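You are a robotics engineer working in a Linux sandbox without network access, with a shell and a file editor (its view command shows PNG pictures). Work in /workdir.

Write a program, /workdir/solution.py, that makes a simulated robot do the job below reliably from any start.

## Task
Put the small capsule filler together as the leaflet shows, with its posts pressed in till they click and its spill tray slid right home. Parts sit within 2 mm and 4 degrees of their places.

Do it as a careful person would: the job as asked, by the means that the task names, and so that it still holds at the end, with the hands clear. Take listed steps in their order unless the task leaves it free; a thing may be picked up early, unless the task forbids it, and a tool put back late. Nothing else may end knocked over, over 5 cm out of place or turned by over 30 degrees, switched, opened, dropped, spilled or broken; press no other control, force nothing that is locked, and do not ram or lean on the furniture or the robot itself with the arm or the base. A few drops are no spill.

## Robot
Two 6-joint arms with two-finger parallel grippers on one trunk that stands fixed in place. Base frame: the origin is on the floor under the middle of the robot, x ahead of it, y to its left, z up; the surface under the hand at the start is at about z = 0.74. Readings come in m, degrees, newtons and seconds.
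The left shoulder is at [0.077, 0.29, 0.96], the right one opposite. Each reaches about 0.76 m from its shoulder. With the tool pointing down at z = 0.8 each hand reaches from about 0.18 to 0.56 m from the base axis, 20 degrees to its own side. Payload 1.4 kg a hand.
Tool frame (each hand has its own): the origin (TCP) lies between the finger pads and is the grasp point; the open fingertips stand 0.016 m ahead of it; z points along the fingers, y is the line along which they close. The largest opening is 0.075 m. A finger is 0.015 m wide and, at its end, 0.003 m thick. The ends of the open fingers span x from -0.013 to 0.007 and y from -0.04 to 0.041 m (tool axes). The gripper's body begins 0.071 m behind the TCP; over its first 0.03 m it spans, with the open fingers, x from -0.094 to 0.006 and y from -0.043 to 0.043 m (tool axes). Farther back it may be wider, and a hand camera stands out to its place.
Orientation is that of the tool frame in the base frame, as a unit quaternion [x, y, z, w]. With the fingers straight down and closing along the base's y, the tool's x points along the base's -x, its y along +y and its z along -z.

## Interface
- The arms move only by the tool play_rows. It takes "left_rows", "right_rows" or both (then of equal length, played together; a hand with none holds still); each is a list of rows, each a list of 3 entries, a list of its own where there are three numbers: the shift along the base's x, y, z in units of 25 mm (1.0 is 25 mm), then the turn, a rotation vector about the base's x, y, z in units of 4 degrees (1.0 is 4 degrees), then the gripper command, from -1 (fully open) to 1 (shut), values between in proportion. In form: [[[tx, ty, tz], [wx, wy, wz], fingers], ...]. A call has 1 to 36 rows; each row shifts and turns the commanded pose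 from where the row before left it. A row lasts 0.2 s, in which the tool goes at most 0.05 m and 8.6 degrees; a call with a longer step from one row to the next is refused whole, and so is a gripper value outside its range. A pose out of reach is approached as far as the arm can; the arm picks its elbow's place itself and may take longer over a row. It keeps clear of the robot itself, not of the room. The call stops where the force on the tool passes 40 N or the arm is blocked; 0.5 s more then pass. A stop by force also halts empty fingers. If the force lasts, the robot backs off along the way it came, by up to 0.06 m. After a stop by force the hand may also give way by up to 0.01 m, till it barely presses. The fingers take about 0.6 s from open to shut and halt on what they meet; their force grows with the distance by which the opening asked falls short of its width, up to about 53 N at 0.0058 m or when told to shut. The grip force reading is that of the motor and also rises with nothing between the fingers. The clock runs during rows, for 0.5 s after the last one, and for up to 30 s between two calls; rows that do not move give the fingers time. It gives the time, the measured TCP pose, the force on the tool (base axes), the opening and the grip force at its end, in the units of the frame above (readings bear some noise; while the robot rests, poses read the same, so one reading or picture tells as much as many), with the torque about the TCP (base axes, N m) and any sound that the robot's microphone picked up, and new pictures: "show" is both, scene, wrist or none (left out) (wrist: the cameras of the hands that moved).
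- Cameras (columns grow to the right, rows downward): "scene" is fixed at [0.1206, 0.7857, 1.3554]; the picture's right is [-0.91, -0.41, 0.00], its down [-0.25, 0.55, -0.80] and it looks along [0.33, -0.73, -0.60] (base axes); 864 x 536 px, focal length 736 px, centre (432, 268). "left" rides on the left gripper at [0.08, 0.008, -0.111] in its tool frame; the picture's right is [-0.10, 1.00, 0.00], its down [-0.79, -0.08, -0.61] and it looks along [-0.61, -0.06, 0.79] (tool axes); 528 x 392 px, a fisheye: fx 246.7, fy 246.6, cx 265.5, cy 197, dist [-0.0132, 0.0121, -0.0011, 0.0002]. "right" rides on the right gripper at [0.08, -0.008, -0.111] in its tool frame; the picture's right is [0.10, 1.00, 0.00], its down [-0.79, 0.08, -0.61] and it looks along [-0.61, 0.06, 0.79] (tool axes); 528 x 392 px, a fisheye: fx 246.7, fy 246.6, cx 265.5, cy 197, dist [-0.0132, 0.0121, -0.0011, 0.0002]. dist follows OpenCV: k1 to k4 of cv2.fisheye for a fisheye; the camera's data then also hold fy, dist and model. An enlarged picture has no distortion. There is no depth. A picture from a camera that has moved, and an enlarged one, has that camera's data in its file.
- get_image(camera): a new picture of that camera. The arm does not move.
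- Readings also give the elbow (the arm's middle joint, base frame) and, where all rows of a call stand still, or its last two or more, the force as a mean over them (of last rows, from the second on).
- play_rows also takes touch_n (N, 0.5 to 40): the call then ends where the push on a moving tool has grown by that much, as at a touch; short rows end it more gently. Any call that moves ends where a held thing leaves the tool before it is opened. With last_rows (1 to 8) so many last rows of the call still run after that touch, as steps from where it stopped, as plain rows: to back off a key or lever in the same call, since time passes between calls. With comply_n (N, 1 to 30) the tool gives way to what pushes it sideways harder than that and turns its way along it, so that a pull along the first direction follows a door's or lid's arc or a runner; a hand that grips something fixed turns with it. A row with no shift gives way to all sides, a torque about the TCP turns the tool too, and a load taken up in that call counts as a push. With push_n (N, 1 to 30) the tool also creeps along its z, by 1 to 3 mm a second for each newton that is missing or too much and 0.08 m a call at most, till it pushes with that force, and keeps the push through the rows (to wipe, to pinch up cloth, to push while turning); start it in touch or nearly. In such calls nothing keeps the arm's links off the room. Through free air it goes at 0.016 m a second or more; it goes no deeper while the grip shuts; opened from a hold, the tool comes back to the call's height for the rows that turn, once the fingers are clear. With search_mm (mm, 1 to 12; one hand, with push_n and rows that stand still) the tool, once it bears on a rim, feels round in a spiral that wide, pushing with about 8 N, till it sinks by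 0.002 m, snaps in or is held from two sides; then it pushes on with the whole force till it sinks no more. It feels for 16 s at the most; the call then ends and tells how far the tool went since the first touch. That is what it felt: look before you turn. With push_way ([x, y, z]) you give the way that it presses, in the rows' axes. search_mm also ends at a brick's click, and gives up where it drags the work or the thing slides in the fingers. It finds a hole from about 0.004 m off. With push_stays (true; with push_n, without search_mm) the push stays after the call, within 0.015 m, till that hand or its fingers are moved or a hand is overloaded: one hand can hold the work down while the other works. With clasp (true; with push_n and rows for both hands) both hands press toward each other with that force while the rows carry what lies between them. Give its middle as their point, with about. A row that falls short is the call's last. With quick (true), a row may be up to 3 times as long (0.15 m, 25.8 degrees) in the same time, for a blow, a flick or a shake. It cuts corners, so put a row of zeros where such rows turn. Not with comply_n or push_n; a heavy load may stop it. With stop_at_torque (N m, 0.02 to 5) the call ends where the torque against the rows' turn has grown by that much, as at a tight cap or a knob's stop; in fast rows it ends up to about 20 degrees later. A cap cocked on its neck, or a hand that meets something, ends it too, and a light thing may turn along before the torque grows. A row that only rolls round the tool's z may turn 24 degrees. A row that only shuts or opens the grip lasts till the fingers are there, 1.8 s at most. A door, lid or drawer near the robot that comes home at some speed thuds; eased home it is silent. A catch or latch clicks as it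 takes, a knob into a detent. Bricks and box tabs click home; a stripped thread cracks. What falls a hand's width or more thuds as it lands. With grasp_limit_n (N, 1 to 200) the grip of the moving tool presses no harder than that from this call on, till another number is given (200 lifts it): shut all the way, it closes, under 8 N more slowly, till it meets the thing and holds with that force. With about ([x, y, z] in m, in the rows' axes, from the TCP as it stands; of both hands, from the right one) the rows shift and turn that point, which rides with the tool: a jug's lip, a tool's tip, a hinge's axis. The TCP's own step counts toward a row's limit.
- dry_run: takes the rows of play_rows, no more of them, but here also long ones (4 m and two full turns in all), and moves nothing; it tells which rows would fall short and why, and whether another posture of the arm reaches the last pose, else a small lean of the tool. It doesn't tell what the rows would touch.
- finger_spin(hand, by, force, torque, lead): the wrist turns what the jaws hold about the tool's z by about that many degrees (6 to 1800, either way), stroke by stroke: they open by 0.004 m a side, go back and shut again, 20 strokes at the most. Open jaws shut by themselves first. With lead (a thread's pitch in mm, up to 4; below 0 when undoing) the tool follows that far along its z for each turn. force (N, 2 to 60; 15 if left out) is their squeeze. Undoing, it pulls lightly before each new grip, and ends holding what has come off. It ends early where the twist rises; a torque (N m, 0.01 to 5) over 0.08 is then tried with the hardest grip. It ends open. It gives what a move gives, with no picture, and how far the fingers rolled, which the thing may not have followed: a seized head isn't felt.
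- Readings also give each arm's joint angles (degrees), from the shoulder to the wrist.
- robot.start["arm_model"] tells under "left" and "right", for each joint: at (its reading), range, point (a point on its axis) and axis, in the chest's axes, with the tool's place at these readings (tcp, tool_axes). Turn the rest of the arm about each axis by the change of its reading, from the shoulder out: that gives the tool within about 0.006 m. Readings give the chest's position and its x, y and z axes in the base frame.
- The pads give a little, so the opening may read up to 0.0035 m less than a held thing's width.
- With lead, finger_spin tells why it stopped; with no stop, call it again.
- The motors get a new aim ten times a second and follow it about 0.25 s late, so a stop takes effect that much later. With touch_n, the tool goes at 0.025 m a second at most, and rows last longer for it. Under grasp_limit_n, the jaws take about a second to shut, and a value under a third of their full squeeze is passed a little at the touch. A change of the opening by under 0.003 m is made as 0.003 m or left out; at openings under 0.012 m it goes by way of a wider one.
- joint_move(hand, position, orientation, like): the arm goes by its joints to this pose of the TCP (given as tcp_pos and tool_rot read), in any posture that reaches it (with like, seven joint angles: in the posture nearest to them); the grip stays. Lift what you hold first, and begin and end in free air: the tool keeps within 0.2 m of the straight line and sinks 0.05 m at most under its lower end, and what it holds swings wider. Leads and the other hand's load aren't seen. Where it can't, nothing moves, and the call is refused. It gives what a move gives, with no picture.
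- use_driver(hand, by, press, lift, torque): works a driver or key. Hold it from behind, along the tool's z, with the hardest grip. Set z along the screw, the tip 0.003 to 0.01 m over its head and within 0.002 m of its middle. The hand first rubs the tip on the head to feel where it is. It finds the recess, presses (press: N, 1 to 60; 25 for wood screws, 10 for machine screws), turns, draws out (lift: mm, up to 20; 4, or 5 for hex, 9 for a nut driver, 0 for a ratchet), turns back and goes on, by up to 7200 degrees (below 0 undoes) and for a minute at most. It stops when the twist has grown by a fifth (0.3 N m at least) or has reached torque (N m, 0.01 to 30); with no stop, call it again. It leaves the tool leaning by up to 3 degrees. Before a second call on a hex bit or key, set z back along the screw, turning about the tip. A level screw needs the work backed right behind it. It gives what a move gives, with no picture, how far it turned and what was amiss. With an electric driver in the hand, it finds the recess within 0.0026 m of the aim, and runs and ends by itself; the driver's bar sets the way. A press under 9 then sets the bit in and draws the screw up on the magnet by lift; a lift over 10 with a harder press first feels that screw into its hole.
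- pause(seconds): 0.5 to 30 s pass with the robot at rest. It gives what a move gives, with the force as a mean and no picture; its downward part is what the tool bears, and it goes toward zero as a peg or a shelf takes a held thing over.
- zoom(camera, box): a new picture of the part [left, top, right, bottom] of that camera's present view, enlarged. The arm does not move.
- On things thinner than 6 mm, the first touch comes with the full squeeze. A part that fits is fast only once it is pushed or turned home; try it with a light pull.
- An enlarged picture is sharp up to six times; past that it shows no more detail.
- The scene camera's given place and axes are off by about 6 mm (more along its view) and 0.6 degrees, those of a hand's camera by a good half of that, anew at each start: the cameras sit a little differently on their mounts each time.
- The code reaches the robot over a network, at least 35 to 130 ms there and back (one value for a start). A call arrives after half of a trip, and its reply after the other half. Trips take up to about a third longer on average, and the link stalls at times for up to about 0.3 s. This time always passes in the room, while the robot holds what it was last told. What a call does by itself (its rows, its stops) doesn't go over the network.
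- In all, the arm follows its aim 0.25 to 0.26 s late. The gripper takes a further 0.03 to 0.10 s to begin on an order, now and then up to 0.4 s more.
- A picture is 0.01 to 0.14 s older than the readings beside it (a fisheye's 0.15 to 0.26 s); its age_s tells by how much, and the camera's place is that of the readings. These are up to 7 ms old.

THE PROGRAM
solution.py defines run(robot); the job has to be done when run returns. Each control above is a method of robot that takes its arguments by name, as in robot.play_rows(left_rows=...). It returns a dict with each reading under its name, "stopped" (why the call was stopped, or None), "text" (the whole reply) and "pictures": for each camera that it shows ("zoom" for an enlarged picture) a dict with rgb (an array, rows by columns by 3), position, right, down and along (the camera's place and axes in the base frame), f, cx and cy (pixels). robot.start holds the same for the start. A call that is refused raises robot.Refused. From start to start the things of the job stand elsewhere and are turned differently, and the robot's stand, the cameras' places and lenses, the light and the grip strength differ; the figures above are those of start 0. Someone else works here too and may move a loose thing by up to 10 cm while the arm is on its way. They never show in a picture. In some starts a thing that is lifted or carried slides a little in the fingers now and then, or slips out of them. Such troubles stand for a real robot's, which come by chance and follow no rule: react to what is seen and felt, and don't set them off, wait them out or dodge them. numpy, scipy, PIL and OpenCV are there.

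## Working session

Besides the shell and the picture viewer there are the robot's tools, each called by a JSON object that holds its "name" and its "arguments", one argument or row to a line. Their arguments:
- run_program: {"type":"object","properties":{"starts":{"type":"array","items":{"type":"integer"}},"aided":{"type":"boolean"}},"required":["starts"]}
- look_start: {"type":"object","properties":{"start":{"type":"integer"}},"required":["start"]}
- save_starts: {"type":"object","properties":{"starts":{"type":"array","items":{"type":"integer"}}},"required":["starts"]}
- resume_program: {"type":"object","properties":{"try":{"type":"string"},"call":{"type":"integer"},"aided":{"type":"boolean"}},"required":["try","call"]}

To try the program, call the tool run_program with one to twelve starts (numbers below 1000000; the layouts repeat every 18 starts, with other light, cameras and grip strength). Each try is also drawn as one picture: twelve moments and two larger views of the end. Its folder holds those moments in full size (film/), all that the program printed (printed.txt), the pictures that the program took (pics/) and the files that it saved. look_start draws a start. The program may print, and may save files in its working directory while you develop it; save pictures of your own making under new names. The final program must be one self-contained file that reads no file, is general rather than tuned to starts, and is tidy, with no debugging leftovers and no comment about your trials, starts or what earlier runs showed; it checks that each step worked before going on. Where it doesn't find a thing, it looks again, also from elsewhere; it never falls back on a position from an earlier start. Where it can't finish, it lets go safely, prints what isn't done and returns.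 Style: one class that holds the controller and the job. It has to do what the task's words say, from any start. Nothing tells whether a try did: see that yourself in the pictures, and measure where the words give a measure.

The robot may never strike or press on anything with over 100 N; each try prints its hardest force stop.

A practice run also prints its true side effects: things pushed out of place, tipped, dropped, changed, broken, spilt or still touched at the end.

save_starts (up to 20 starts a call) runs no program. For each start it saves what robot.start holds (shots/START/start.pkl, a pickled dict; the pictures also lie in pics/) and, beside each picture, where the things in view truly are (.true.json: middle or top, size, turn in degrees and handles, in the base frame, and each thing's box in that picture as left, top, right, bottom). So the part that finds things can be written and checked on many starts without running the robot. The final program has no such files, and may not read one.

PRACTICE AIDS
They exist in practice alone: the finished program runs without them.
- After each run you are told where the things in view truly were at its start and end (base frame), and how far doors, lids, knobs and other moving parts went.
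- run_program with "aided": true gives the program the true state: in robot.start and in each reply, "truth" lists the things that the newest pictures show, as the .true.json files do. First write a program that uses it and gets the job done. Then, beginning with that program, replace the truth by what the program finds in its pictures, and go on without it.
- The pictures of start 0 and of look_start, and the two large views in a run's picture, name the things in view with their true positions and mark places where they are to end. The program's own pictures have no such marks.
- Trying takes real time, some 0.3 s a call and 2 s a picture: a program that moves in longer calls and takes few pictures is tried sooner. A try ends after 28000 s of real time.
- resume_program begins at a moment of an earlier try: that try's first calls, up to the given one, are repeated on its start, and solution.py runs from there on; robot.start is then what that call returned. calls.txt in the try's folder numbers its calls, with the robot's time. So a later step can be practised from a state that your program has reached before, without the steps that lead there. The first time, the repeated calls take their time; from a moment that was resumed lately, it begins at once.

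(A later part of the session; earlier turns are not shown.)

```bash
cd /workdir; cat dev/job.py
```

```text
from arms import *

TABLE = 0.74
TRAY_FLOOR = TABLE + 4 * MM
Trouble = RuntimeError
SMALL = {"post": ("racked post", "lying post"), "spacer": ("spacer", "lying spacer")}
BULKY = ("spill tray", "blue plate", "yellow plate", "red plate", "tamper")
AWKWARD = 9
ROLLS = (0, 55, -55)


class Job:
    def __init__(self, robot):
        self.robot = robot
        self.left, self.right = self.arms = [make_arm(robot.start, side) for side in ("left", "right")]
        self.kinds = all_kinds()
        self.things, self.sightings, self.checked = [], [], []
        self.base, self.noted, self.last_seen, self.clicked, self.misses = None, 0, {}, False, 0
        self.steps = self.leaflet()
        self.read(robot.start)

    # ---- moving

    def read(self, reply):
        self.reply = reply
        self.clicked |= any(sound in str(reply.get("heard")) for sound in ("snap", "click"))
        for arm in self.arms:
            arm.joints = read_joints(arm, reply)
            arm.gap = reply[arm.side + "_finger_gap"] / MM
            arm.aim = arm.joints if arm.aim is None else arm.aim

    def tool(self, arm):
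        return forward(arm, arm.joints + arm.offsets)[0]

    def play(self, arm, aims, hold=1):
        """Send joint aims as rows."""
        fingers, rows = float(np.clip(1 - 2 * arm.opening / WIDEST, -1, 1)), []
        for joints in aims:
            step = difference(forward(arm, joints)[0], forward(arm, arm.aim)[0])
            count = int(max(np.linalg.norm(step[:3]) / 0.048, np.linalg.norm(step[3:]) / (8.3 * DEG))) + 1
            rows += [[(step[:3] / count / 0.025).tolist(), (step[3:] / count / (4 * DEG)).tolist(), fingers]] * count
            arm.aim = joints
        rows += [[[0, 0, 0], [0, 0, 0], fingers]] * hold
        for first in range(0, len(rows), 36):
            self.read(self.robot.play_rows(**{arm.side + "_rows": rows[first:first + 36]}))
            reasons = [self.reply["stopped"]] + [text for key, text in self.reply.items() if "out of reach" in key]
            if any(reasons):
                arm.barred += [forward(arm, arm.aim + arm.offsets)[0]] * any(reasons[1:])
                arm.aim, arm.adrift = arm.joints, True
                raise Trouble(f"the {arm.side} arm stopped: {next(filter(None, reasons))}")
        if self.has_dropped(arm):
            raise Trouble(f"the {arm.held.kind.name} slipped out of the fingers")

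    def has_dropped(self, arm):
        return arm.held is not None and arm.gap < arm.held.gap - 3

    def route(self, arm, targets, pace):
        """Joint readings, one for each row, along straight lines through the targets."""
        joints, route = arm.joints + arm.offsets, []
        for target in targets:
            start = forward(arm, joints)[0]
            end, miss = solve(arm, target)
            if miss > 3 * MM or (np.abs(np.clip(end - arm.offsets, *arm.limits) + arm.offsets - end) > 2 * DEG).any():
                raise Trouble(f"a place is out of the {arm.side} arm's reach")
            length = np.linalg.norm(target[:3, 3] - start[:3, 3])
            count = int(1.4 * max(length / (pace * MM), np.abs(end - joints).max() / (min(8, 0.4 * pace) * DEG))) + 1
            for share in (1 - np.cos(np.arange(1, count + 1) / count * np.pi)) / 2:
                between = joints + share * (end - joints)
                frame = pose(start[:3, 3] + share * (target[:3, 3] - start[:3, 3]), forward(arm, between)[0][:3, :3])
                exact, miss = solve(arm, frame, between)
                route.append(np.clip((exact if miss < MM else between) - arm.offsets, arm.limits[0] + 2 * DEG, arm.limits[1] - 2 * DEG))
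            joints = end
        return route

    def follow(self, arm, route, force=(0, 0, 0), hold=1):
        """Lead the joints along a route, ahead by what their friction and the wanted force (one, or one a row) take."""
        forces = np.broadcast_to(force, (len(route), 3)) + (UP * arm.held.kind.weight if arm.held else 0)
        last, sense, aims = arm.joints.copy(), np.zeros(6), []
        for joints, push in zip(route, forces):
            moving = np.abs(joints - last) > 0.1 * DEG
            sense[moving], last[moving] = np.sign(joints - last)[moving], joints[moving]
            aims.append(joints + arm.bias + sense * arm.friction + forward(arm, joints + arm.offsets)[1][:3].T @ push / STIFFNESS)
        self.play(arm, aims, hold)
        return sense

    def move(self, arm, *targets, pace=30):
        """A move through free air, from which the arm learns its friction and sag, or after a stop what it is told."""
        arm.parked = False
        start, route = arm.joints, self.route(arm, targets, pace)
        sense = self.follow(arm, route, hold=2)
        if arm.adrift:
            arm.aim, arm.adrift = arm.aim + arm.joints - route[-1], False
        elif not (arm.held and arm.held.kind.weight > 2):
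            lag = np.clip(route[-1] - arm.joints, -DEG, DEG) * (np.abs(route[-1] - start) > DEG)
            arm.bias = np.clip(arm.bias + 0.35 * lag, -1.5 * DEG, 1.5 * DEG)
            arm.friction = np.clip(arm.friction + 0.1 * lag * sense, 0.3 * FRICTION, 3 * FRICTION)

    def slide(self, arm, *targets, pace=4, force=(0, 0, 0)):
        """A slow move that may touch things."""
        self.follow(arm, self.route(arm, targets, pace), force)

    def trim(self, arm, point, goal, within=0.45):
        """Turn the wrist till a dip would take a point of the tool to a goal.

        A joint at rest moves only in jerks, so each try shakes it loose and lets it settle at a corrected aim."""
        tries, bias = np.zeros(6), arm.bias.copy()
        for attempt in range(9):
            place, levers = swing(arm, point)
            levers = levers * (SHOULDER | WRIST)
            wanted = np.linalg.solve(levers.T @ levers + np.diag(np.where(SHOULDER, 0, 0.04 ** 2)), levers.T @ (goal - place))
            wrong = WRIST & (np.abs(wanted) * np.linalg.norm(levers, axis=0) > within * (1 + attempt / 10) * MM)
            self.trace("trim", attempt, (wanted * np.linalg.norm(levers, axis=0) / MM)[3:5])
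            if not wrong.any():
                arm.bias = bias.clip(-1.5 * DEG, 1.5 * DEG)
                return
            aim = np.where(wrong, arm.joints + bias + wanted.clip(-2 * DEG, 2 * DEG), arm.aim)
            self.play(arm, [aim + wrong * shake for shake in SHAKE])
            tries += wrong
            bias = np.clip(bias + wrong * (aim - arm.joints - bias).clip(-DEG, DEG) / tries.clip(1, 3), -2 * DEG, 2 * DEG)

    def dip(self, arm, point, depth):
        """Lower a point of the tool by a depth (mm) with the shoulder alone, whose jerks keep to one line."""
        angle = -depth * MM / swing(arm, point)[1][2, SHOULDER]
        start = np.where(SHOULDER, arm.joints + arm.bias + np.sign(angle) * arm.friction, arm.aim)
        self.play(arm, [start + SHOULDER * angle * share for share in np.linspace(0, 1, 6)[1:]])

    def open(self, arm, opening):
        arm.opening = opening
        self.play(arm, [], hold=4)

    def other(self, arm):
        return self.left if arm is self.right else self.right

    def park(self, *arms):
        for arm in arms:
            if not arm.parked:
                tool = self.tool(arm)
                place = (arm.points[0] + arm.shift)[:2] + (0.22, 0.06 * np.sign(arm.points[0, 1]))
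                self.move(arm, raised(tool, max(0, 0.87 - tool[2, 3]) / MM), pose((*place, 0.97), pointing(bearing(arm, place) / DEG)))
                arm.parked = True

    def distances(self, part, frame, ignore=()):
        """How far (mm) a shape at a frame is from each of the things near it."""
        middle, radius = size_of(part)
        return [distance(part, frame, thing.shape, thing.frame) for thing in self.things if all(thing is not other for other in ignore)
                and apart(carry(frame, middle), thing.frame[:3, 3]) < radius + thing.radius + 25]

    def cost(self, arm, tool, hand, ignore=()):
        """How awkward a pose is, for the arm's reach and for what stands round the hand."""
        effort = strain(arm, tool)
        if effort == np.inf:
            return effort
        over_floor = (carry(tool, hand.points[hand.points[:, 2] < -10 * MM])[:, 2].min() - TRAY_FLOOR) / MM
        return effort + 3 * np.exp(-np.array([over_floor] + self.distances(hand, tool, ignore)) / 3).sum()

    def travel(self, arm, target, low=30):
        """Go to a pose by the lowest way that is clear, with the other arm out of the way."""
        self.park(self.other(arm))
        start, hand = self.tool(arm), hand_shape(max(arm.gap, arm.opening))
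        bodies = [(hand, np.eye(4))] + ([(arm.held.shape, arm.held.grip)] if arm.held else [])

        def room(tool):
            return min(min([(carry(tool @ grip, part.points)[:, 2].min() - TABLE) / MM + 18 - low] + self.distances(part, tool @ grip))
                       for part, grip in bodies)

        wanted, ways = min(18, room(start), room(target)) - 1.5, []
        for lift in (None, 0, 15, 30, 50, 70, 90):
            height = max(start[2, 3], target[2, 3]) / MM + (lift or 0)
            way = [] if lift is None else [raised(end, height - end[2, 3] / MM) for end in (start, target) if height > end[2, 3] / MM + 1]
            if all(solve(arm, frame)[1] < 2 * MM for frame in way):
                ways.append((min(room(forward(arm, joints + arm.offsets)[0]) for joints in self.route(arm, way + [target], 22)), way))
                if ways[-1][0] >= wanted:
                    break
        self.move(arm, *max(ways, key=lambda way: way[0])[1], target, pace=20 if arm.held else 30)

    # ---- looking

    def look(self, arm, points, screened=True):
        """An enlarged view of some points, without what lies behind the fingers or, if screened, behind the assembly."""
        tool = self.tool(arm)
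        box = zoom_box(arm.lens, carry(inverse(tool @ arm.mount), points))
        bare = make_view(self.robot.zoom(camera=arm.side, box=box)["pictures"]["zoom"], tool @ arm.mount)
        view = covered(bare, finger_shape(arm.gap), tool)
        view.bare, view.screens = bare, self.known("base") * screened
        self.trace("zoom", view, points)
        return view

    def view_pose(self, arm, centre, height, roll=0, lean=0):
        """A pose, at most this high (mm) and as near to the wish as the arm allows, whose camera shows a place."""
        options, hand = [], hand_shape(arm.opening)
        for slant in (0, 10, 20, 30, 40):
            for scale in (1, 0.8, 0.6, 1.6):
                for less_roll in (1, 0.5):
                    tool = pose((0, 0, 0), pointing(bearing(arm, centre) / DEG + roll * less_roll, slant))
                    sight = tool[:3, :3] @ (-np.sin(14 * DEG), 0, np.cos(14 * DEG))
                    camera = tool[:3, :3] @ arm.mount[:3, 3]
                    lift = max(height * scale, min(height, 100)) * MM
                    tool[:3, 3] = centre + sight * (lift + camera[2]) / sight[2] - camera
                    outward = (tool[:3, 3] - arm.points[0] - arm.shift)[:2]
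                    tool[:2, 3] += unit(outward) * max(0, 0.21 - np.linalg.norm(outward))
                    options.append((abs(slant - lean) / 10 + 6 * abs(1 - scale) + 3 * (1 - less_roll), tool))
        for _, tool in sorted(options, key=lambda option: option[0]):
            if strain(arm, tool) < 2.5 and min(self.distances(hand, tool) + [99]) > 14:
                return tool
        raise Trouble(f"the {arm.side} camera can't be brought over a place")

    def point_camera(self, arm, centre, *outlook):
        """Bring the hand's camera over a place, or as near to that as the arm will go."""
        try:
            self.travel(arm, self.view_pose(arm, centre, *outlook))
        except Trouble as trouble:
            self.recover(trouble)

    def fits(self, arm, view, sort, frame, reach, yaws, cell, tries=4, share=1.0):
        """The fits of a sort of thing in a view that reach a share of the score that proves it, best first."""
        known = sum(sighting.arm is arm for sighting in self.sightings)
        prior = spread(8, 2.5, sort.slack, 5) if known > 5 else spread(10, 6, 2.5, 4) if known > 2 else spread(12, 10, 5, 5)
        enough = sort.good + 0.12 if self.last_seen and sort.name not in ("base", "racked post", "post") else 0
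        needed = sort.good * share * max(0.75, 1 - 0.06 * self.misses)
        if sort.name == "lying post":
            found = streaks(view, carry(frame, size_of(sort.shape)[0]), reach, tries)
            fits = [self.fit_streak(view, sort, score, place, yaw) for score, place, yaw in found if score > needed]
        else:
            fits = search(view, sort.shape, frame, reach, yaws if sort.period else [0], prior, cell, tries, enough)
        self.trace("fits", sort.name, view, sort.shape, fits)
        return [fit for fit in fits if fit.score > needed]

    def fit_streak(self, view, sort, score, place, yaw):
        """A lying post mirrors what is round it. So its streak of light finds it, its edges tell which end is which,
        and what lies under it gives its height and slope."""
        pixel, fits = project(view, place), []
        along, slopes = (np.arange(1, POST_LENGTH, 2) - POST_LENGTH / 2) * MM, np.arange(-24, 25) * DEG
        radii = np.where(np.abs(np.arange(1, POST_LENGTH, 2) - PIN - COLLAR / 2) < 2, 6, 4) * MM
        for axes in (turn(UP * yaw), turn(UP * (yaw + np.pi))):
            for _ in range(2):
                heights = (self.ground(place - np.outer(along, axes[:, 0])) + radii - np.outer(np.sin(slopes), along)).max(1)
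                place = on_plane(view, pixel, heights.min())
            middle = pose(place, axes @ turn((0, slopes[heights.argmin()] - np.pi / 2, 0)))
            starts = [middle @ pose(UP * (shift - POST_LENGTH / 2) * MM) for shift in (-8, -4, 0, 4, 8)]
            fits += [refine([(view, sort.shape)], start, spread(3, 1, 1.5, 2)) for start in starts]
        return Record(**{**vars(best_fit(fits)), "score": score})

    def ground(self, places):
        """The height of the low things, or else of the table, under each of some places."""
        points = (places[:, None] * (1, 1, 0) + np.outer(TABLE + np.arange(0.5, 30) * MM, UP)).reshape(-1, 3)
        under = [hidden(points, points[0] + 99 * UP, thing.shape, thing.frame) for thing in self.things if not thing.kind.lies]
        return TABLE + np.any(under, 0).reshape(len(places), -1).sum(1) % 30 * MM

    def sweep(self, arm, name, centre, reach, height):
        """Look from high up for a big thing within reach (mm) of a place, and note it."""
        sort = self.kinds[name]
        size = size_of(sort.shape)[1]
        self.point_camera(arm, centre, height, ROLLS[self.misses % 3])
        view = self.look(arm, circle(centre, min(reach + size, 280)), False)
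        for fit in self.fits(arm, view, sort, pose(centre), reach, range(0, sort.period, 3), max(2.5, size / 50), 5)[:1]:
            self.note(name, fit.frame, fit.score)

    def comb(self, arm, names, centre, close=False):
< truncated lines 259-720 >
...         found = search(views[0], base.shape, level, reach, range(-6, 7, 3) if reach < 40 else range(-45, 46, 3), prior, 1.5, 2)
            fit = best_fit([refine(sights, guess.frame, prior, 1.5, level) for guess in found + [base]])
        else:
            fit = refine(sights, base.frame, spread(1.2, 0.8, 0.4, 0.4), 1.5)
        self.trace("fits", "assembly", views[0], base.shape, [fit])
        if fit.score > 0.38:
            base.frame = fit.frame
        return fit.score > 0.38

    def watch(self, arm, reach=0):
        """See both the held part and the base, searching farther for the base if it has moved."""
        view = self.watch_held(arm)
        if not any(self.watch_base(arm, each, arm.held.shape, self.tool(arm) @ arm.held.grip, [view]) for each in (reach, 30, 110)):
            raise Trouble("the base is not where it stood")

    def offset(self, arm, seat):
        """Where the held part is (mm, degrees) from a seat, along the base's axes."""
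        return difference(inverse(self.base.frame) @ self.tool(arm) @ arm.held.grip, seat) / UNITS

    def over(self, arm, seat, height):
        """The tool's pose that has the held part a height (mm) over a seat."""
        return self.base.frame @ raised(seat, height) @ inverse(arm.held.grip)

    def bring(self, step):
        """Carry the held part over the best of its seats; gives that seat."""
        arm, held = step.arm, step.arm.held
        hand = hand_shape(min(held.opening, held.gap + 12))
        self.watch_held(arm)
        for _ in range(4):
            price, frame = self.best_place(arm, held, held.grip, hand, [(price, self.base.frame @ seat) for price, seat in step.seats])
            self.trace("bring", price)
            if price > 3 * AWKWARD:
                break
            seat, step.offered = inverse(self.base.frame) @ frame, True
            hover = self.over(arm, seat, step.entry - seat[2, 3] / MM + 20)
            aside = hover[:3, :3] @ (-30, 22, 0) * (MM, MM, 0) * ("plate" in step.name)
            self.travel(arm, pose(aside) @ hover)
            self.watch(arm, 16)
            if apart(self.over(arm, seat, 0)[:3, 3], hover[:3, 3]) < 12:
                return seat
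        raise Trouble(f"the {step.name} can't be brought to its place")

    def offer(self, arm, seat, entry, depth):
        """Line the held part up just over a height (mm) above its seat, and dip it to a depth below that."""
        for _ in range(3):
            self.move(arm, *(self.over(arm, seat, entry + more) for more in (12, 4.5)), pace=5)
            self.watch(arm)
            if (np.abs(self.offset(arm, seat) - (0, 0, entry + 4.5, 0, 0, 0)) < (4, 4, 2.5, 2.2, 2.2, 2.2)).all():
                break
        self.trim(arm, arm.held.grip[:3, 3], (self.base.frame @ raised(seat, entry - 0.5))[:3, 3])
        self.trace("lined up", entry, self.offset(arm, seat))
        self.dip(arm, arm.held.grip[:3, 3], self.offset(arm, seat)[2] - entry + depth)
        self.trace("dipped", entry, self.offset(arm, seat))

    def lower(self, arm, seat, height, pace=2.5):
        self.slide(arm, self.over(arm, seat, height), pace=pace)
        self.trace("lowered", height, self.offset(arm, seat))

    def wiggle(self, arm, force):
        """Push (N) while the wrist circles a little."""
        angles = np.arange(12) * np.pi / 3
        circles = np.c_[np.zeros((12, 3)), np.cos(angles), np.sin(angles), np.sin(angles / 2)] * DEG
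        self.follow(arm, [*(arm.joints + circles), arm.joints], force)

    def thread(self, arm, seat, entry):
        """Lower the held part into or onto its guides, which it meets at a height (mm) over its seat."""
        for along, across in ((0, 0), (0, 0), (1.3, 0), (-1.3, 0), (0, 1), (0, -1), (2.6, 0), (-2.6, 0)):
            axes = self.base.frame[:3, :3].T @ turn(UP * heading(self.tool(arm)))
            aim = pose(axes @ (along, across, 0) * MM) @ seat
            self.offer(arm, aim, entry, 4)
            self.lower(arm, aim, entry - 8)
            if self.offset(arm, seat)[2] > entry - 4:
                self.wiggle(arm, -3 * UP)
                self.lower(arm, aim, entry - 8)
            self.watch(arm)
            if self.offset(arm, seat)[2] < entry - 4 and np.abs(self.offset(arm, seat)[:2]).max() < 3.5:
                arm.held.guided = True
                return
            self.trace("STUCK", self.offset(arm, seat))
            self.move(arm, raised(self.tool(arm), np.clip(entry + 11 - self.offset(arm, seat)[2], 8, 25)), pace=5)
        raise Trouble(f"the {arm.held.kind.name} does not go in")

    def feed(self, arm, seat):
        """Lay the spill tray's far edge on the base, and push it into the mouth of its rails."""
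        for across in (0, 0, 1.2, -1.2, 0, 2.2, -2.2):
            aim = pose((across * MM, 0, 0)) @ seat
            self.offer(arm, aim, 0, 1.5)
            arm.held.guided = True
            for again in (True, False):
                self.slide(arm, self.over(arm, pose((0, 15 * MM, 0)) @ aim, -2), pace=2)
                if self.offset(arm, seat)[1] > 10 or not again:
                    break
                self.wiggle(arm, 2 * self.base.frame[:3, 1] - UP)
            self.watch(arm)
            _, depth, height = self.offset(arm, seat)[:3]
            self.trace("fed", self.offset(arm, seat))
            if depth > 9 and height < 3:
                return
            self.slide(arm, pose(-self.base.frame[:3, 1] * (depth + 4) * MM) @ self.tool(arm), pace=3)
            arm.held.guided = False
            self.move(arm, raised(self.tool(arm), 11), pace=5)
        raise Trouble("the spill tray missed its rails")

    def press(self, arm, seat):
        """Push a post down, harder each time, till it clicks. One that is held from the side is left to be taken again."""
        ramp = np.r_[np.linspace(0.2, 1, 9), 1, 1, 0.6, 0.3, 0.1, 0]
        for force in (24, 29, 34):
            if self.clicked or arm.held.kind.lies:
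                return
            self.follow(arm, [arm.joints] * len(ramp), np.outer(ramp, -UP * force))
            self.trace("pressed", force, self.offset(arm, seat), self.clicked)
            if self.offset(arm, seat)[2] < -4 and not self.clicked:
                arm.held.guided = False
                raise Trouble("the post gave way without a click")

    def settle(self, arm, seat):
        """Lead a part down its guides, jiggling it where it binds."""
        for depth in (1, -1, -3):
            self.lower(arm, seat, depth, 4)
            if self.offset(arm, seat)[2] < 3.5:
                return
            self.wiggle(arm, -3 * UP)

    def slide_in(self, arm, seat):
        """Push the spill tray along its rails till it meets the back stop."""
        for beyond in range(8):
            goal = min(self.offset(arm, seat)[1] + 24, 2 + beyond / 2)
            self.slide(arm, self.over(arm, pose((0, goal * MM, 0)) @ seat, -1), pace=3)
            self.watch(arm, 12)
            self.trace("slid", self.offset(arm, seat))
            if goal > 2 and self.offset(arm, seat)[1] > -0.7:
                return

    def inspect(self, step):
        """Look for a part in its guides; gives the thing, or None if it is not there. Its offset from home is noted."""
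        arm, sort = step.arm, self.kinds[step.name]
        for outlook in (None, (85, 0, 15), (85, 45, 15), (85, -45, 15)):
            home = self.base.frame @ step.home
            if outlook:
                arm.opening = WIDEST
                self.point_camera(arm, carry(home, size_of(sort.shape)[0]), *outlook)
            elif apart(self.tool(arm)[:3, 3], home[:3, 3]) > 70:
                continue
            if not any(self.watch_base(arm, reach, sort.shape, home) for reach in (12, 110)):
                continue
            home, way = self.base.frame @ step.home, self.base.frame[:3, :3] @ step.way * MM
            view = self.look(arm, np.vstack([extent(sort.shape, pose(way * out) @ home, 6) for out in (0, step.run)]))
            prior = spread(0.4, 0.4, 1.5, 1)
            prior[:3, :3] += 9 * np.outer(way, way)
            fits = [refine([(view, sort.shape)], pose(way * out) @ home, prior, 1.5) for out in np.arange(0, step.run + 2, 3)]
            fit = max(fits, key=lambda fit: fit.score * (fit.count > 35))
            self.trace("fits", "set " + step.name, view, sort.shape, [fit])
            step.offset = difference(inverse(self.base.frame) @ fit.frame, step.home) / UNITS
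            if fit.score > 0.85 * sort.good and fit.count > 35 and step.offset[:3] @ step.way > -3.5:
                self.trace("lies", step.offset)
                thing = self.note(step.name, fit.frame, fit.score)
                self.forget(thing)
                thing.guided = step.offset[:3] @ step.way < step.run - 3
                return thing
        return None

    def leaflet(self):
        """The steps in their order. A part meets its guides at the height entry and runs along them to its home (mm)."""
        def step(name, arm, place, entry, yaws, lifts=(0,), play=1.8):
            home = pose(np.array(place) * MM)
            seats = [(abs(yaw) / 200 * (len(yaws) > 2) + lift / 20, raised(home, lift) @ flat_pose(0, 0, 0, (yaw + 90 * (len(yaws) > 2)) * DEG))
                     for yaw in yaws for lift in lifts]
            return Record(name=name, arm=arm, home=home, entry=entry, seats=seats, way=UP, run=entry - place[2], play=play,
                          offered=False, dropped=False, done=False)

        spill = step("spill tray", self.left, (0, 0.25, BASE_TOP), BASE_TOP, [0], play=1.0)
        spill.seats, spill.way, spill.run = [(0, pose((0, -58 * MM, 0)) @ spill.home)], np.array([0, -1, 0]), 48
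        steps, height, any_way = [spill], BASE_TOP + COLLAR + SPACER_LENGTH, range(-150, 181, 30)
        steps += [step("post", self.left, (x, y, BASE_TOP - PIN), BASE_TOP, any_way, play=0.7) for x, y in POST_PLACES]
        steps += [step("spacer", self.left, (x, y, BASE_TOP + COLLAR), POST_TOP, any_way, (0, 22, 42)) for x, y in POST_PLACES]
        for colour, thickness in (("blue", 9), ("yellow", 9), ("red", 12)):
            steps.append(step(colour + " plate", self.right, (0, 0, height), POST_TOP, (0, 180)))
            height += thickness
        return steps + [step("tamper", self.right, (0, 0, height - TAMPER_PINS), height, (0, 180), play=2.8)]

    def lead_in(self, step, thing):
        """Get hold of a step's part in its guides, taking it where it already is or bringing it there; gives its seat."""
        arm = step.arm
        if thing:
            grip = self.approach(arm, thing, [(0, thing.frame)])
            if not (grip and self.take(arm, thing, grip)):
                raise Trouble(f"the {step.name} could not be taken again")
            if thing.guided:
                self.watch(arm)
                return step.home @ flat_pose(0, 0, 0, heading(self.tool(arm) @ thing.grip) - heading(self.base.frame)) if not thing.kind.period else step.home
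            self.move(arm, raised(self.tool(arm), 15), pace=6)
        elif not arm.held:
            self.fetch(step)
        seat = self.bring(step)
        if step.name == "spill tray":
            self.feed(arm, seat)
            return step.home
        self.thread(arm, seat, step.entry - seat[2, 3] / MM)
        return seat

    def is_home(self, step):
        return step.offset[:3] @ step.way < step.play and np.abs(step.offset[3:5]).max() < 3

    def update_base(self):
        """Give the base the shape that it has with the finished parts on it."""
        self.base.shape = self.base.kind.shape
        for step in self.steps:
            if step.done:
                self.base.shape = joined(self.base.shape, self.kinds[step.name].shape, step.home[:3, 3] / MM)

    def install(self, step):
        """Carry out one step of the leaflet and see that the part sits as it should, trying again where it doesn't."""
        arm, self.clicked, self.misses, driven = step.arm, False, 0, 0
        drive = {"spill tray": self.slide_in, "post": self.press}.get(step.name, self.settle)
        self.update_base()
        for attempt in range(12):
            try:
                thing = None
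                if step.offered and not arm.held:
                    thing = self.inspect(step)
                    step.offered = thing is not None
                    step.done = step.offered and self.is_home(step) and (step.name != "post" or driven > 2) or step.name == "post" and self.clicked
                if step.done:
                    return
                drive(arm, self.lead_in(step, thing))
                driven += 1
                self.release(arm, max(30, POST_TOP + 12 - (carry(self.tool(arm), PINCH)[2] - TABLE) / MM))
            except (Trouble, self.robot.Refused) as trouble:
                self.recover(trouble)
                if arm.held and attempt % 2:
                    self.persist(lambda: self.put_down(arm, self.free_places(arm.held)))
        raise Trouble(f"the {step.name} could not be fitted")

    def check_spill_tray(self):
        """While it can still be reached, see that the spill tray has stayed home."""
        step = self.steps[0]
        step.done = False
        self.update_base()
        if self.inspect(step) and not self.is_home(step):
            self.install(step)
        step.done = True

    def persist(self, action):
        for attempt in range(3):
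            try:
                return action()
            except (Trouble, self.robot.Refused) as trouble:
                self.recover(trouble)
        raise Trouble("the work could not be set up")

    def assemble(self):
        self.persist(self.survey)
        self.trace("save", "survey")
        self.persist(self.place_base)
        self.work()

    def work(self):
        for step in self.steps:
            if not step.done:
                self.trace("save", "step%d" % [each is step for each in self.steps].index(True))
                if step.name == "blue plate":
                    self.persist(self.check_spill_tray)
                self.install(step)
        self.update_base()

    def leave(self):
        """Lay down whatever is still held and take both hands clear."""
        for arm in self.arms:
            for _ in range(3):
                try:
                    if arm.held:
                        self.put_down(arm, self.free_places(arm.held))
                    self.park(arm)
                except (Trouble, self.robot.Refused) as trouble:
                    self.recover(trouble)

    def run(self):
        try:
            self.assemble()
        except (Trouble, self.robot.Refused) as trouble:
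            print("Giving up:", trouble)
        self.leave()
        missing = [step.name for step in self.steps if not step.done]
        print("Not fitted: " + ", ".join(missing) if missing else "The capsule filler is put together.")

    def trace(self, *details):
        pass

    def say(self, *words):
        self.trace("SAY", *words) if words[0] == "And:" else None
```

```bash
cd /workdir; sed -n 255,500p dev/job.py
```

```text
        for fit in self.fits(arm, view, sort, pose(centre), reach, range(0, sort.period, 3), max(2.5, size / 50), 5)[:1]:
            self.note(name, fit.frame, fit.score)

    def comb(self, arm, names, centre, close=False):
        """Note the small things of these sorts that lie round a place; a close look overrules those from afar."""
        height, reach, cell = (70, 30, 0.7) if close else (170, 120, 1.0)
        self.point_camera(arm, centre, height, ROLLS[self.misses % 3])
        view = self.look(arm, circle(centre, reach + 1.5 * max(size_of(self.kinds[name].shape)[1] for name in names)), False)
        if close:
            self.forget(*(thing for thing in self.known(*names) if apart(self.middle(thing), centre) < 12))
            self.checked.append(centre)
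        for name in names:
            sort, on_top = self.kinds[name], centre[2] > TABLE + 10 * MM
            screens = [(self.kinds[step.name].shape, self.base.frame @ step.home) for step in self.steps[1:] if step.done]
            screens += [(thing.shape, thing.frame) for thing in self.known(*BULKY, *["racked post"] * sort.lies)]
            screens += [(base.shape, base.frame) for base in self.known("base") if not on_top and sort.part == "spacer"]
            for screen in screens:
                view = covered(view, *screen)
            yaws = range(0, sort.period, int(120 / size_of(sort.shape)[1]) + 1)
            for fit in self.fits(arm, view, sort, pose(centre) @ sort.rest, reach, yaws, cell, 4 if close else 7, 1 if close else 0.86):
                self.note(name, fit.frame, fit.score).sure = close
            self.weed(names)

    def weed(self, names):
        """Forget sightings of small things that can't be right, and all but the best of those at one place."""
        kept, sockets = [], [socket.frame[:3, 3] for socket in self.known("socket")]
        for thing in sorted(self.known(*names), key=lambda thing: -thing.sure - thing.score + 0.08 * thing.kind.lies):
            place, racked = self.middle(thing), thing.kind.name == "racked post"
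            taken = [self.middle(other) for other in kept] + self.checked * (not thing.sure) + sockets * ("spacer" in names)
            room = min(distance(thing.shape, thing.frame, card.shape, card.frame) for card in self.known("leaflet"))
            astray = racked and sockets and min(apart(place, socket) for socket in sockets) > 12
            if room < 0 or astray or any(apart(place, other) < 12 for other in taken):
                self.forget(thing)
            else:
                kept.append(thing)

    def haunts(self, centre):
        """Places at which to look for a thing: round where it was, on the assembly, and then all over the bench."""
        near = [centre + np.r_[shift, 0] * MM for shift in ((0, 0), (-70, 0), (50, 80), (50, -80), (-50, 120), (-50, -120))]
        far = [np.array((x, y, centre[2])) for x in (0.3, 0.48) for y in np.arange(-0.45, 0.46, 0.15)]
        on_top = [raised(base.frame, height)[:3, 3] for base in self.known("base") if self.steps[0].done for height in (BASE_TOP + 3,)]
        return near[:1] + sorted(near[1:] + on_top, key=lambda place: apart(place, centre)) + sorted(far, key=lambda place: apart(place, centre))

    def seek(self, arm, name, centre, reach=130, count=1):
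        """The things of a sort that are known, after a search if these are fewer than a count."""
        names = SMALL.get(name, (name,))
        for k, place in enumerate(self.haunts(centre)):
            if len(self.known(*names)) >= count:
                break
            looker, before = self.nearer(arm, place), self.noted
            self.comb(looker, names, place) if name in SMALL else self.sweep(looker, name, place, reach, 160 if k else 255)
            for thing in self.known(*names) * (name in SMALL):
                if thing.number > before and thing.kind.name != "racked post":
                    self.check(arm, thing)
        if not self.known(*names):
            self.checked, self.misses = [], self.misses + 1
            raise Trouble(f"the {name} was not found")
        return self.known(*names)

    def check(self, arm, thing):
        """Look closely at the place of a small thing, and note what is there in its stead."""
        place = (thing.frame @ inverse(thing.kind.rest))[:3, 3]
        self.forget(thing)
        self.comb(self.nearer(arm, place), SMALL[thing.kind.part], np.r_[self.middle(thing)[:2], np.clip(place[2], TRAY_FLOOR, TABLE + 0.02)], True)

    def nearer(self, arm, place):
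        """An arm, or the other one if a place is too far for the first."""
        return arm if apart(place, arm.points[0]) < max(500, apart(place, self.other(arm).points[0])) else self.other(arm)

    def note(self, name, frame, score=1.0):
        sort = self.kinds[name]
        middle, radius = size_of(sort.shape)
        self.noted += 1
        thing = Record(kind=sort, shape=sort.shape, frame=frame, score=score, number=self.noted,
                       radius=radius + np.linalg.norm(middle) / MM, guided=False, sure=False, tries=0)
        self.things.append(thing)
        return thing

    def forget(self, *things):
        self.things = [thing for thing in self.things if all(thing is not other for other in things)]

    def known(self, *names):
        return [thing for thing in self.things if thing.kind.name in names]

    def middle(self, thing):
        return carry(thing.frame, size_of(thing.shape)[0])

    def locate(self, arm, thing, reach=14):
        """Correct a thing's place from where the hand is now; false if it is not there."""
        radius = size_of(thing.shape)[1]
        view = self.look(arm, extent(thing.shape, thing.frame, reach + 4), thing is not self.base)
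        fits = self.fits(arm, view, thing.kind, thing.frame, reach, range(-9, 10, 3), min(1.5, 0.4 + radius / 60), 3,
                         0.7 if thing.kind.name == "lying post" else 1)
        if fits:
            thing.frame, thing.score = fits[0].frame, fits[0].score
        return bool(fits)

    # ---- learning where the hands truly are

    def sight(self, arm, fit, view, mark=None, height=TABLE):
        """Learn from a fit of the fingers, or of a marked thing that lies level."""
        tilt = 0.3 if height == TABLE else 0.8
        covariance = np.linalg.inv(fit.info * np.outer(UNITS, UNITS) + 1e-4 * np.eye(6))
        covariance += np.diag(np.square((0.7, 0.7, 0.7, tilt, tilt, 0.2) if mark else (0.1, 0.1, 0.1, 0.4, 0.4, 0.4)))
        seen = inverse(view.camera) @ fit.frame
        self.sightings.append(Record(arm=arm, mark=mark, joints=arm.joints, seen=seen,
                                     frame=flat_pose(*fit.frame[:2, 3], height, heading(fit.frame)),
                                     weight=np.linalg.inv(np.linalg.cholesky(covariance))))
        errors = adjust(self.arms, self.sightings)
        self.trace("adjusted", np.array(errors).round(), arm.offsets / DEG, arm.shift / MM)
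        frame = self.tool(arm) @ arm.mount @ seen
        return flat_pose(*frame[:2, 3], height, heading(frame))

    def find_fingers(self, arm):
        sights = []
        for opening in (18, WIDEST):
            self.open(arm, opening)
            view = self.look(arm, carry(self.tool(arm), block((-15, 20), (-58, 58), (-45, 25)).corners)).bare
            view.camera = arm.mount
            sights.append((view, finger_shape(arm.gap)))
        guesses = [pose(np.array([x, y, 0]) * MM) for x in range(-12, 13, 4) for y in range(-8, 9, 4)]
        fits = [refine(sights, guess, spread(5, 5, 0.4, 0.4), 2.5, np.eye(4)) for guess in guesses]
        fit = max(fits, key=lambda fit: fit.score)
        self.trace("fits", "fingers", *sights[0], [fit])
        if fit.score > 0.5:
            self.sight(arm, fit, sights[0][0])

    def calibrate(self, arm, name, centre, views):
        """Find a thing that lies level at the height of a place and look at it from several sides: (height, roll, lean) each."""
        for view_height, roll, lean in views:
            thing = self.seek(arm, name, centre, 170)[0]
            self.point_camera(arm, self.middle(thing), view_height, roll, lean)
            view = self.look(arm, extent(thing.shape, thing.frame, 35), False)
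            yaws = [flip + yaw for flip in ((0, 180) if name == "base" else (0,)) for yaw in range(-9, 10, 3)]
            fit = next(iter(self.fits(arm, view, thing.kind, thing.frame, 45, yaws, 2, 5)), None)
            if fit is None:
                self.forget(thing)
                continue
            own = [sighting.mark for sighting in self.sightings if sighting.arm is arm]
            moved = len(own) > 3 and thing.number in own and apart(fit.frame[:3, 3], thing.frame[:3, 3]) > 15
            if moved or abs(wrap(heading(fit.frame) - heading(thing.frame))) > 1:
                thing.number = self.noted = self.noted + 1
            thing.frame = self.sight(arm, fit, view, thing.number, centre[2])
        return self.seek(arm, name, centre, 170)[0]

    def complete_rack(self, tray):
        """The posts stand in a row of sockets along one end of their tray: note all four at the end where some were seen."""
        seen = self.known("racked post")
        rows = [carry(tray.frame, np.array([(x, y, 4) for x in SOCKET_PLACES]) * MM) for y in (SOCKET_ROW, -SOCKET_ROW)]
        row = max(rows, key=lambda row: sum(apart(place, post.frame[:3, 3]) < 15 for place in row for post in seen))
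        self.forget(*seen)
        for place in row:
            self.note("socket", pose(place))
            self.note("racked post", pose(place))
        self.weed(SMALL["spacer"])

    def survey_tray(self, arm, name, parts):
        """Find an arm's tray and the big parts on it, and calibrate the arm on the first of them; gives the floor's middle."""
        self.park(*self.arms)
        self.find_fingers(arm)
        tray = self.seek(arm, name, np.array([0.41, arm.points[0, 1], TABLE]), 160)[0]
        self.forget(tray)
        centre = np.r_[tray.frame[:2, 3], TRAY_FLOOR]
        self.calibrate(arm, parts[0], centre, [(160, 0, 0), (100, 70, 0), (100, -70, 0), (100, 0, 20), (100, 0, 0)])
        tray = self.seek(arm, name, np.r_[centre[:2], TABLE], 60)[0]
        tray.frame = flat_pose(*tray.frame[:2, 3], TABLE, heading(tray.frame))
        for part in parts:
            self.seek(arm, part, centre, 170)
        return np.r_[tray.frame[:2, 3], TRAY_FLOOR]

    def survey(self):
        """Find the trays, the base and the loose parts, and calibrate both hands on them."""
        self.things = []
        plates = self.survey_tray(self.right, "plate tray", ("red plate", "yellow plate", "blue plate", "tamper"))
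        posts = self.survey_tray(self.left, "post tray", ("spill tray",))
        self.last_seen = {step.name: posts if step.arm is self.left else plates for step in self.steps}
        self.note("leaflet", pose(np.r_[(plates + posts)[:2] / 2 + (0.23, 0), TABLE]))
        for x, y in ((-90, 100), (90, 100), (90, -100), (-90, -100)):
            self.comb(self.left, SMALL["spacer"] + ("racked post",), posts + np.array([x, y, 0]) * MM)
        self.complete_rack(self.known("post tray")[0])
        for arm in self.arms:
            self.base = self.calibrate(arm, "base", np.r_[(plates + posts)[:2] / 2, TABLE], [(75, 0, 0), (80, 60, 0), (80, -60, 0), (70, 0, 20)])

    # ---- taking and putting

    def stance(self, arm, sort, frame):
        """Where a thing at a frame rests; a round thing is taken to face away from the arm."""
        stance = frame @ inverse(sort.rest)
        return stance if sort.period else stance @ flat_pose(0, 0, 0, bearing(arm, stance[:3, 3]) - heading(stance))

    def blindness(self, arm, tool, hand, thing, frame):
        """How badly the hand's camera would see the base and a thing just over a low seat at a frame."""
        base, tool = self.base, raised(tool, 8)
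        place = carry(inverse(base.frame), frame[:3, 3]) / MM
        if thing is base or np.hypot(*place[:2]) > 75 or place[2] > BASE_TOP + 1:
            return 0
        eye = carry(tool, arm.mount[:3, 3])
        of_thing = hidden(carry(raised(frame, 14), thing.shape.points), eye, base.shape, base.frame, 2).mean()
        of_base = hidden(carry(base.frame, base.kind.shape.points), eye, Record(solids=hand.solids[:-1]), tool).mean()
        return 6 * of_thing + 40 * max(0, of_base - 0.45)

    def best_place(self, arm, thing, grip, hand, places, bound=np.inf):
        """The cheapest (cost, frame) of places, each a (cost, frame), for a thing held at a grip."""
        best = (bound, None)
        for price, frame in sorted(places, key=lambda place: place[0]):
            tool = frame @ inverse(grip)
            price += self.cost(arm, tool, hand, [thing]) if price < best[0] else 0
            price += self.blindness(arm, tool, hand, thing, frame) if price < best[0] else 0
            best = (price, frame) if price < best[0] else best
        return best

    def plan(self, arm, thing, places, frame=None):
        """The (cost, grip) that best suits both the taking of a thing, where it is or at a frame, and one of its places."""
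        stance = self.stance(arm, thing.kind, thing.frame if frame is None else frame)
        hands, options = {opening: hand_shape(opening) for opening in {grip.opening for grip in thing.kind.grips}}, []
        for grip in thing.kind.grips:
            tool = grip_pose(grip, stance)
            options.append((grip.cost + self.cost(arm, tool, hands[grip.opening], [thing]), grip, tool))
        best = (np.inf, None)
        for price, grip, tool in sorted(options, key=lambda option: option[0]):
            if price < best[0]:
                hold = inverse(tool) @ stance @ thing.kind.rest
                more, place = self.best_place(arm, thing, hold, hands[grip.opening], places, best[0] - price)
                best = best if place is None else (price + more, grip)
        return best

    def approach(self, arm, thing, places):
        """Hover over a thing and see that it is still there; gives the grip, or None if the thing is gone."""
        for _ in range(4):
            price, grip = self.plan(arm, thing, places)
            if price > 3 * AWKWARD:
                self.forget(thing)
                raise Trouble(f"there is no way to take the {thing.kind.name}")
            self.trace("grip", thing.kind.name, price, grip.heading, grip.lean)
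            tool = grip_pose(grip, self.stance(arm, thing.kind, thing.frame))
            hover = (carry(thing.frame, thing.shape.points)[:, 2].max() - carry(tool, PINCH)[2]) / MM + 8
            arm.opening = grip.opening
            self.travel(arm, raised(tool, hover + 17))
            if not self.locate(arm, thing):
                return None
            truer = grip_pose(grip, self.stance(arm, thing.kind, thing.frame))
            if np.abs(difference(truer, tool) / UNITS).max() < 8:
                self.move(arm, raised(truer, hover), pace=12)
                return grip if self.locate(arm, thing, 6) else None
        return None
```

```bash
cd /workdir; sed -n 500,728p dev/job.py
```

```text
    def take(self, arm, thing, grip):
        """Go down round a thing and shut the fingers on it; false if they came up empty."""
        stance = self.stance(arm, thing.kind, thing.frame)
        tool, frame = grip_pose(grip, stance), stance @ thing.kind.rest
        self.move(arm, raised(tool, 3), pace=8)
        self.trim(arm, PINCH, carry(tool, PINCH), 1.5)
        for _ in range(3):
            height = difference(self.tool(arm), tool)[2] / MM
            if height > 1.2:
                self.dip(arm, PINCH, height + 0.3)
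        self.trace("at grip", difference(self.tool(arm), tool) / UNITS)
        return self.shut(arm, thing, frame, grip)

    def shut(self, arm, thing, frame, grip):
        self.open(arm, 0)
        self.trace("gap", arm.gap, grip.width)
        if not max(3.5, grip.width - 6) < arm.gap < grip.width + 2:
            self.open(arm, grip.opening)
            self.rise(arm)
            return False
        pinched = carry(inverse(frame), carry(grip_pose(grip, frame @ inverse(thing.kind.rest)), PINCH))
        thing.grip, thing.gap, thing.opening = inverse(self.tool(arm)) @ frame, arm.gap, grip.opening
        thing.grip[1, 3] -= carry(thing.grip, pinched)[1]
        self.forget(thing)
        if thing.kind.name == "racked post":
            thing.kind, thing.shape = self.kinds["post"], self.kinds["post"].shape
        arm.held, thing.score = thing, 0
        return True

    def release(self, arm, rise=30):
        """Open the fingers and lift them off; gives the thing."""
        thing = arm.held
        thing.frame, arm.held = self.tool(arm) @ thing.grip, None
        arm.opening = min(thing.opening, thing.gap + 12)
        self.follow(arm, [arm.joints] * 3)
        self.move(arm, raised(self.tool(arm), rise), pace=8)
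        return thing

    def rise(self, arm):
        """Lift the hand straight up till it and its load clear the posts."""
        tool = self.tool(arm)
        lowest = carry(tool @ arm.held.grip, arm.held.shape.points)[:, 2].min() if arm.held else carry(tool, PINCH)[2]
        height = POST_TOP + 18 - (lowest - TABLE) / MM
        inward = unit((arm.points[0] - tool[:3, 3]) * (1, 1, 0))
        targets = [raised(pose(inward * back * MM) @ tool, height) for back in (0, 25, 60)]
        if height > 0:
            self.move(arm, min(targets, key=lambda target: solve(arm, target)[1] > MM), pace=8)

    def free_places(self, thing):
        """(cost, frame) of a few clear places on the trays where a thing could be laid, turned every way."""
        sort, spots = thing.kind, []
        if sort.name == "post":
            return [(0, socket.frame @ flat_pose(0, 0, 0, yaw * DEG)) for socket in self.known("socket") for yaw in range(0, 360, 30)
                    if all(apart(socket.frame[:3, 3], post.frame[:3, 3]) > 20 for post in self.known("racked post"))]
        trays, size = self.known("post tray", "plate tray"), size_of(sort.shape)[1]
        disc = shape([ring(0, 0, 5, size)], [cylinder(size, 0, 20)])
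        for tray in trays:
            steps = np.linspace(size - 115, 115 - size, 7)
            for place in carry(tray.frame, np.array(lattice(steps, steps, 4)) * MM):
                near = np.array(self.distances(disc, pose(place), [thing, *trays]))
                reach = min(apart(place, arm.points[0]) for arm in self.arms)
                spots.append((4 * np.exp(-near / 12).sum() + ((reach - 340) / 80) ** 2 + apart(place, thing.frame[:3, 3]) / 400, place))
        chosen = []
        for price, place in sorted(spots, key=lambda spot: spot[0]):
            if len(chosen) < 4 and all(apart(place, other) > 70 for _, other in chosen):
                chosen.append((price, place))
        return [(price, flat_pose(*place, yaw * DEG) @ sort.rest) for price, place in chosen for yaw in range(0, 360, 30)]

    def put_down(self, arm, places):
        """Lay the held thing at the best of some places, and note it there."""
        held = arm.held
        place = self.best_place(arm, held, held.grip, hand_shape(held.opening), places)[1]
        if place is None:
            place = self.tool(arm) @ held.grip
            place = raised(place, (TRAY_FLOOR - carry(place, held.shape.points)[:, 2].min()) / MM)
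        tool = place @ inverse(held.grip)
        self.travel(arm, raised(tool, 20))
        self.slide(arm, raised(tool, -2), pace=3)
        self.note("racked post" if held.kind.name == "post" else held.kind.name, place)
        self.release(arm)

    def recover(self, trouble):
        """After a mishap: take note of a lost part, leave one that is in its guides, and lift the hands clear."""
        self.say("Trying again:", trouble)
        self.trace("TROUBLE", str(trouble))
        for arm in self.arms:
            try:
                if self.has_dropped(arm):
                    self.last_seen[arm.held.kind.part] = np.r_[(self.tool(arm) @ arm.held.grip)[:2, 3], TRAY_FLOOR]
                    arm.held, self.checked = None, []
                    next(step for step in self.steps if not step.done).dropped = True
                elif arm.held and (arm.held.guided or arm.held is self.base):
                    self.release(arm)
                if not arm.parked:
                    self.rise(arm)
            except (Trouble, self.robot.Refused) as further:
                self.say("And:", further)

    # ---- the base

    def base_places(self):
        """Where the base could stand, in easy reach of both hands and with its open side toward the left one."""
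        trays = np.array([tray.frame[:3, 3] for tray in self.known("post tray", "plate tray")])
        room_needed = joined(self.base.kind.shape, self.kinds["spill tray"].shape, (0, -56, BASE_TOP))
        places = []
        for x in trays[:, 0].min() + np.arange(-0.05, 0.08, 0.02):
            for y in trays[:, 1].mean() + np.arange(-0.06, 0.061, 0.015):
                frame = flat_pose(x, y, TABLE, bearing(self.right, (x, y)) + np.pi)
                reach = np.array([apart((x, y), arm.points[0]) for arm in self.arms])
                near = np.array(self.distances(room_needed, frame, [self.base]))
                places.append((np.sum(((reach - 390) / (55, 100)) ** 2) + 4 * np.exp(-near / 9).sum() + max(0, 0.335 - x) / 0.008, frame))
        return sorted(places, key=lambda place: place[0])

    def place_base(self):
        """Carry the base, just above the table, to where both hands can work on it."""
        arm = self.left
        for _ in range(5):
            if not self.known("base"):
                self.base = self.calibrate(arm, "base", np.r_[self.base.frame[:2, 3], TABLE], [(70, 0, 10)])
            base, goal = self.base, self.base_places()[0][1]
            self.trace("base goal", base.frame, goal)
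            if apart(goal[:3, 3], base.frame[:3, 3]) < 25 and abs(wrap(heading(goal) - heading(base.frame))) < 15 * DEG:
                return
            places = [(abs(off) / 12, goal @ flat_pose(0, 0, 0, off * DEG)) for off in (0, 10, -10, 45, -45, 90, -90)]
            arm = min(self.arms, key=lambda arm: self.plan(arm, base, places)[0])
            grip = self.approach(arm, base, places)
            if grip and self.take_base(arm, grip):
                tool = self.best_place(arm, base, base.grip, hand_shape(WIDEST), places + [(99, base.frame)])[1] @ inverse(base.grip)
                self.move(arm, raised(self.tool(arm), 12), pace=5)
                self.travel(arm, raised(tool, 12), low=8)
                self.slide(arm, raised(tool, -2), pace=3)
                self.release(arm)
            self.forget(base)
        raise Trouble("the base could not be set in place")

    def take_base(self, arm, grip):
        """Hook one finger over the base's front, set the other down behind the back stop, and shut them."""
        base = self.base
        tool = grip_pose(grip, base.frame)
        front = -base.frame[:3, 1] * MM
        self.move(arm, raised(pose(3 * front) @ tool, 7), pace=5)
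        self.trace("hook", difference(self.tool(arm), tool) / UNITS)
        self.slide(arm, raised(pose(-4 * front) @ tool, 7), pace=3)
        self.trace("hooked", difference(self.tool(arm), tool) / UNITS)
        self.slide(arm, raised(pose(-4 * front) @ tool, -5), pace=3)
        self.trace("down", difference(self.tool(arm), tool) / UNITS)
        return self.shut(arm, base, base.frame, grip)

    # ---- fitting parts

    def route_for(self, step, thing, seats):
        """The arm that is to take a thing and the places it may go to: its seats, or where it would lie better for taking again."""
        arm = step.arm
        if thing.kind.name == "lying spacer":
            ends = (thing.frame, thing.frame @ pose((0, 0, SPACER_LENGTH * MM), turn((np.pi, 0, 0))))
            thing.frame = min(ends, key=lambda frame: self.plan(arm, thing, seats, frame)[0])
        price = self.plan(arm, thing, seats)[0]
        if price > AWKWARD and thing.kind.name != "racked post":
            stops = [(cost + self.plan(arm, thing, seats, frame)[0], frame) for cost, frame in self.free_places(thing)]
            prices = [self.plan(each, thing, stops)[0] for each in self.arms]
            self.trace("relay", price, prices)
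            if min(prices) < price:
                return self.arms[np.argmin(prices)], stops
        return arm, seats

    def fetch(self, step):
        """Pick up a part in a way that suits one of its seats. One that was dropped is looked for and taken first."""
        seats = [(price, self.base.frame @ seat) for price, seat in step.seats]
        for _ in range(12):
            count = sum(each.name == step.name and not each.done for each in self.steps) if step.dropped else 1
            things, step.dropped = self.seek(step.arm, step.name, self.last_seen[step.name], count=count), False
            thing = min(things, key=lambda thing: thing.tries + apart(self.middle(thing), self.base.frame[:3, 3]) / 2000 - thing.sure / 2)
            thing.tries += 1
            if thing.sure or step.name not in SMALL:
                self.last_seen[step.name] = np.r_[self.middle(thing)[:2], TRAY_FLOOR]
            if thing.sure or not thing.kind.lies:
                arm, places = self.route_for(step, thing, seats)
                grip = self.approach(arm, thing, places)
                if grip and self.take(arm, thing, grip):
                    self.move(arm, raised(self.tool(arm), 24), pace=6)
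                    if places is seats:
                        return
                    self.watch_held(arm)
                    self.put_down(arm, places)
                    continue
            self.check(step.arm, thing) if step.name in SMALL else self.forget(thing)
        raise Trouble(f"the {step.name} could not be taken")

    def watch_held(self, arm):
        """See how the held part sits in the fingers, and whether it has slid there; gives the view."""
        held, tool = arm.held, self.tool(arm)
        frame, pinch = tool @ held.grip, tool @ pose(PINCH)
        view = self.look(arm, extent(held.shape, frame, 14))
        mapping = np.kron(np.eye(2), tool[:3, :3])
        mapping[:3, 3:] = np.cross(tool[:3, :3].T, frame[:3, 3] - pinch[:3, 3]).T
        snug, loose = (mapping @ np.diag(np.square(play * UNITS)) @ mapping.T for play in ((1.5, 0.7, 1.2, 0.8, 1.2, 1), (4, 0.7, 4, 1, 6, 1)))
        fit = max((refine([(view, held.shape)], frame, snug, blur) for blur in (1, 2.5)), key=lambda fit: fit.score)
        if fit.score < max(held.kind.good + 0.05, 0.88 * held.score):
            slips = [pose(np.array([x, 0, z]) * MM, turn((0, pitch * DEG, 0))) for x, z in ((0, 0), (4, 3), (-4, -3), (0, 7), (8, 6), (-8, -6), (3, 12))
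                     for pitch in (0, 7, -7, 15, -15, 25, -25, 36, -36)]
            rough = best_fit([fit] + [refine([(view, held.shape)], pinch @ slip @ inverse(pinch) @ frame, loose, 3) for slip in slips])
            slid = best_fit([fit, refine([(view, held.shape)], rough.frame, snug, 1)])
            self.trace("slid?", fit.score, slid.score, np.linalg.solve(mapping, difference(slid.frame, frame)) / UNITS)
            fit = slid if slid.score > max(fit.score, held.kind.good) + 0.08 else fit
        self.trace("fits", "held " + held.kind.name, view, held.shape, [fit])
        self.trace("in hand", np.linalg.solve(mapping, difference(fit.frame, frame)) / UNITS, arm.gap)
        if fit.score < 0.6 * held.kind.good:
            raise Trouble(f"the {held.kind.name} can't be made out in the fingers")
        held.grip, held.score = inverse(tool) @ fit.frame, fit.score
        view.screens = []
        return view

    def watch_base(self, arm, reach, part, frame, views=()):
        """Correct the base's place from where the hand is now, looking past a part at a frame."""
        base = self.base
        views = [covered(view, part, frame) for view in (self.look(arm, extent(base.shape, base.frame, 8 + reach), False), *views)]
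        sights = [(view, base.shape) for view in views]
        if reach:
            level, prior = flat_pose(*base.frame[:2, 3], TABLE, heading(base.frame)), spread(6, 1.5, 0.6, 3)
            found = search(views[0], base.shape, level, reach, range(-6, 7, 3) if reach < 40 else range(-45, 46, 3), prior, 1.5, 2)
            fit = best_fit([refine(sights, guess.frame, prior, 1.5, level) for guess in found + [base]])
        else:
            fit = refine(sights, base.frame, spread(1.2, 0.8, 0.4, 0.4), 1.5)
        self.trace("fits", "assembly", views[0], base.shape, [fit])
        if fit.score > 0.38:
            base.frame = fit.frame
        return fit.score > 0.38
```

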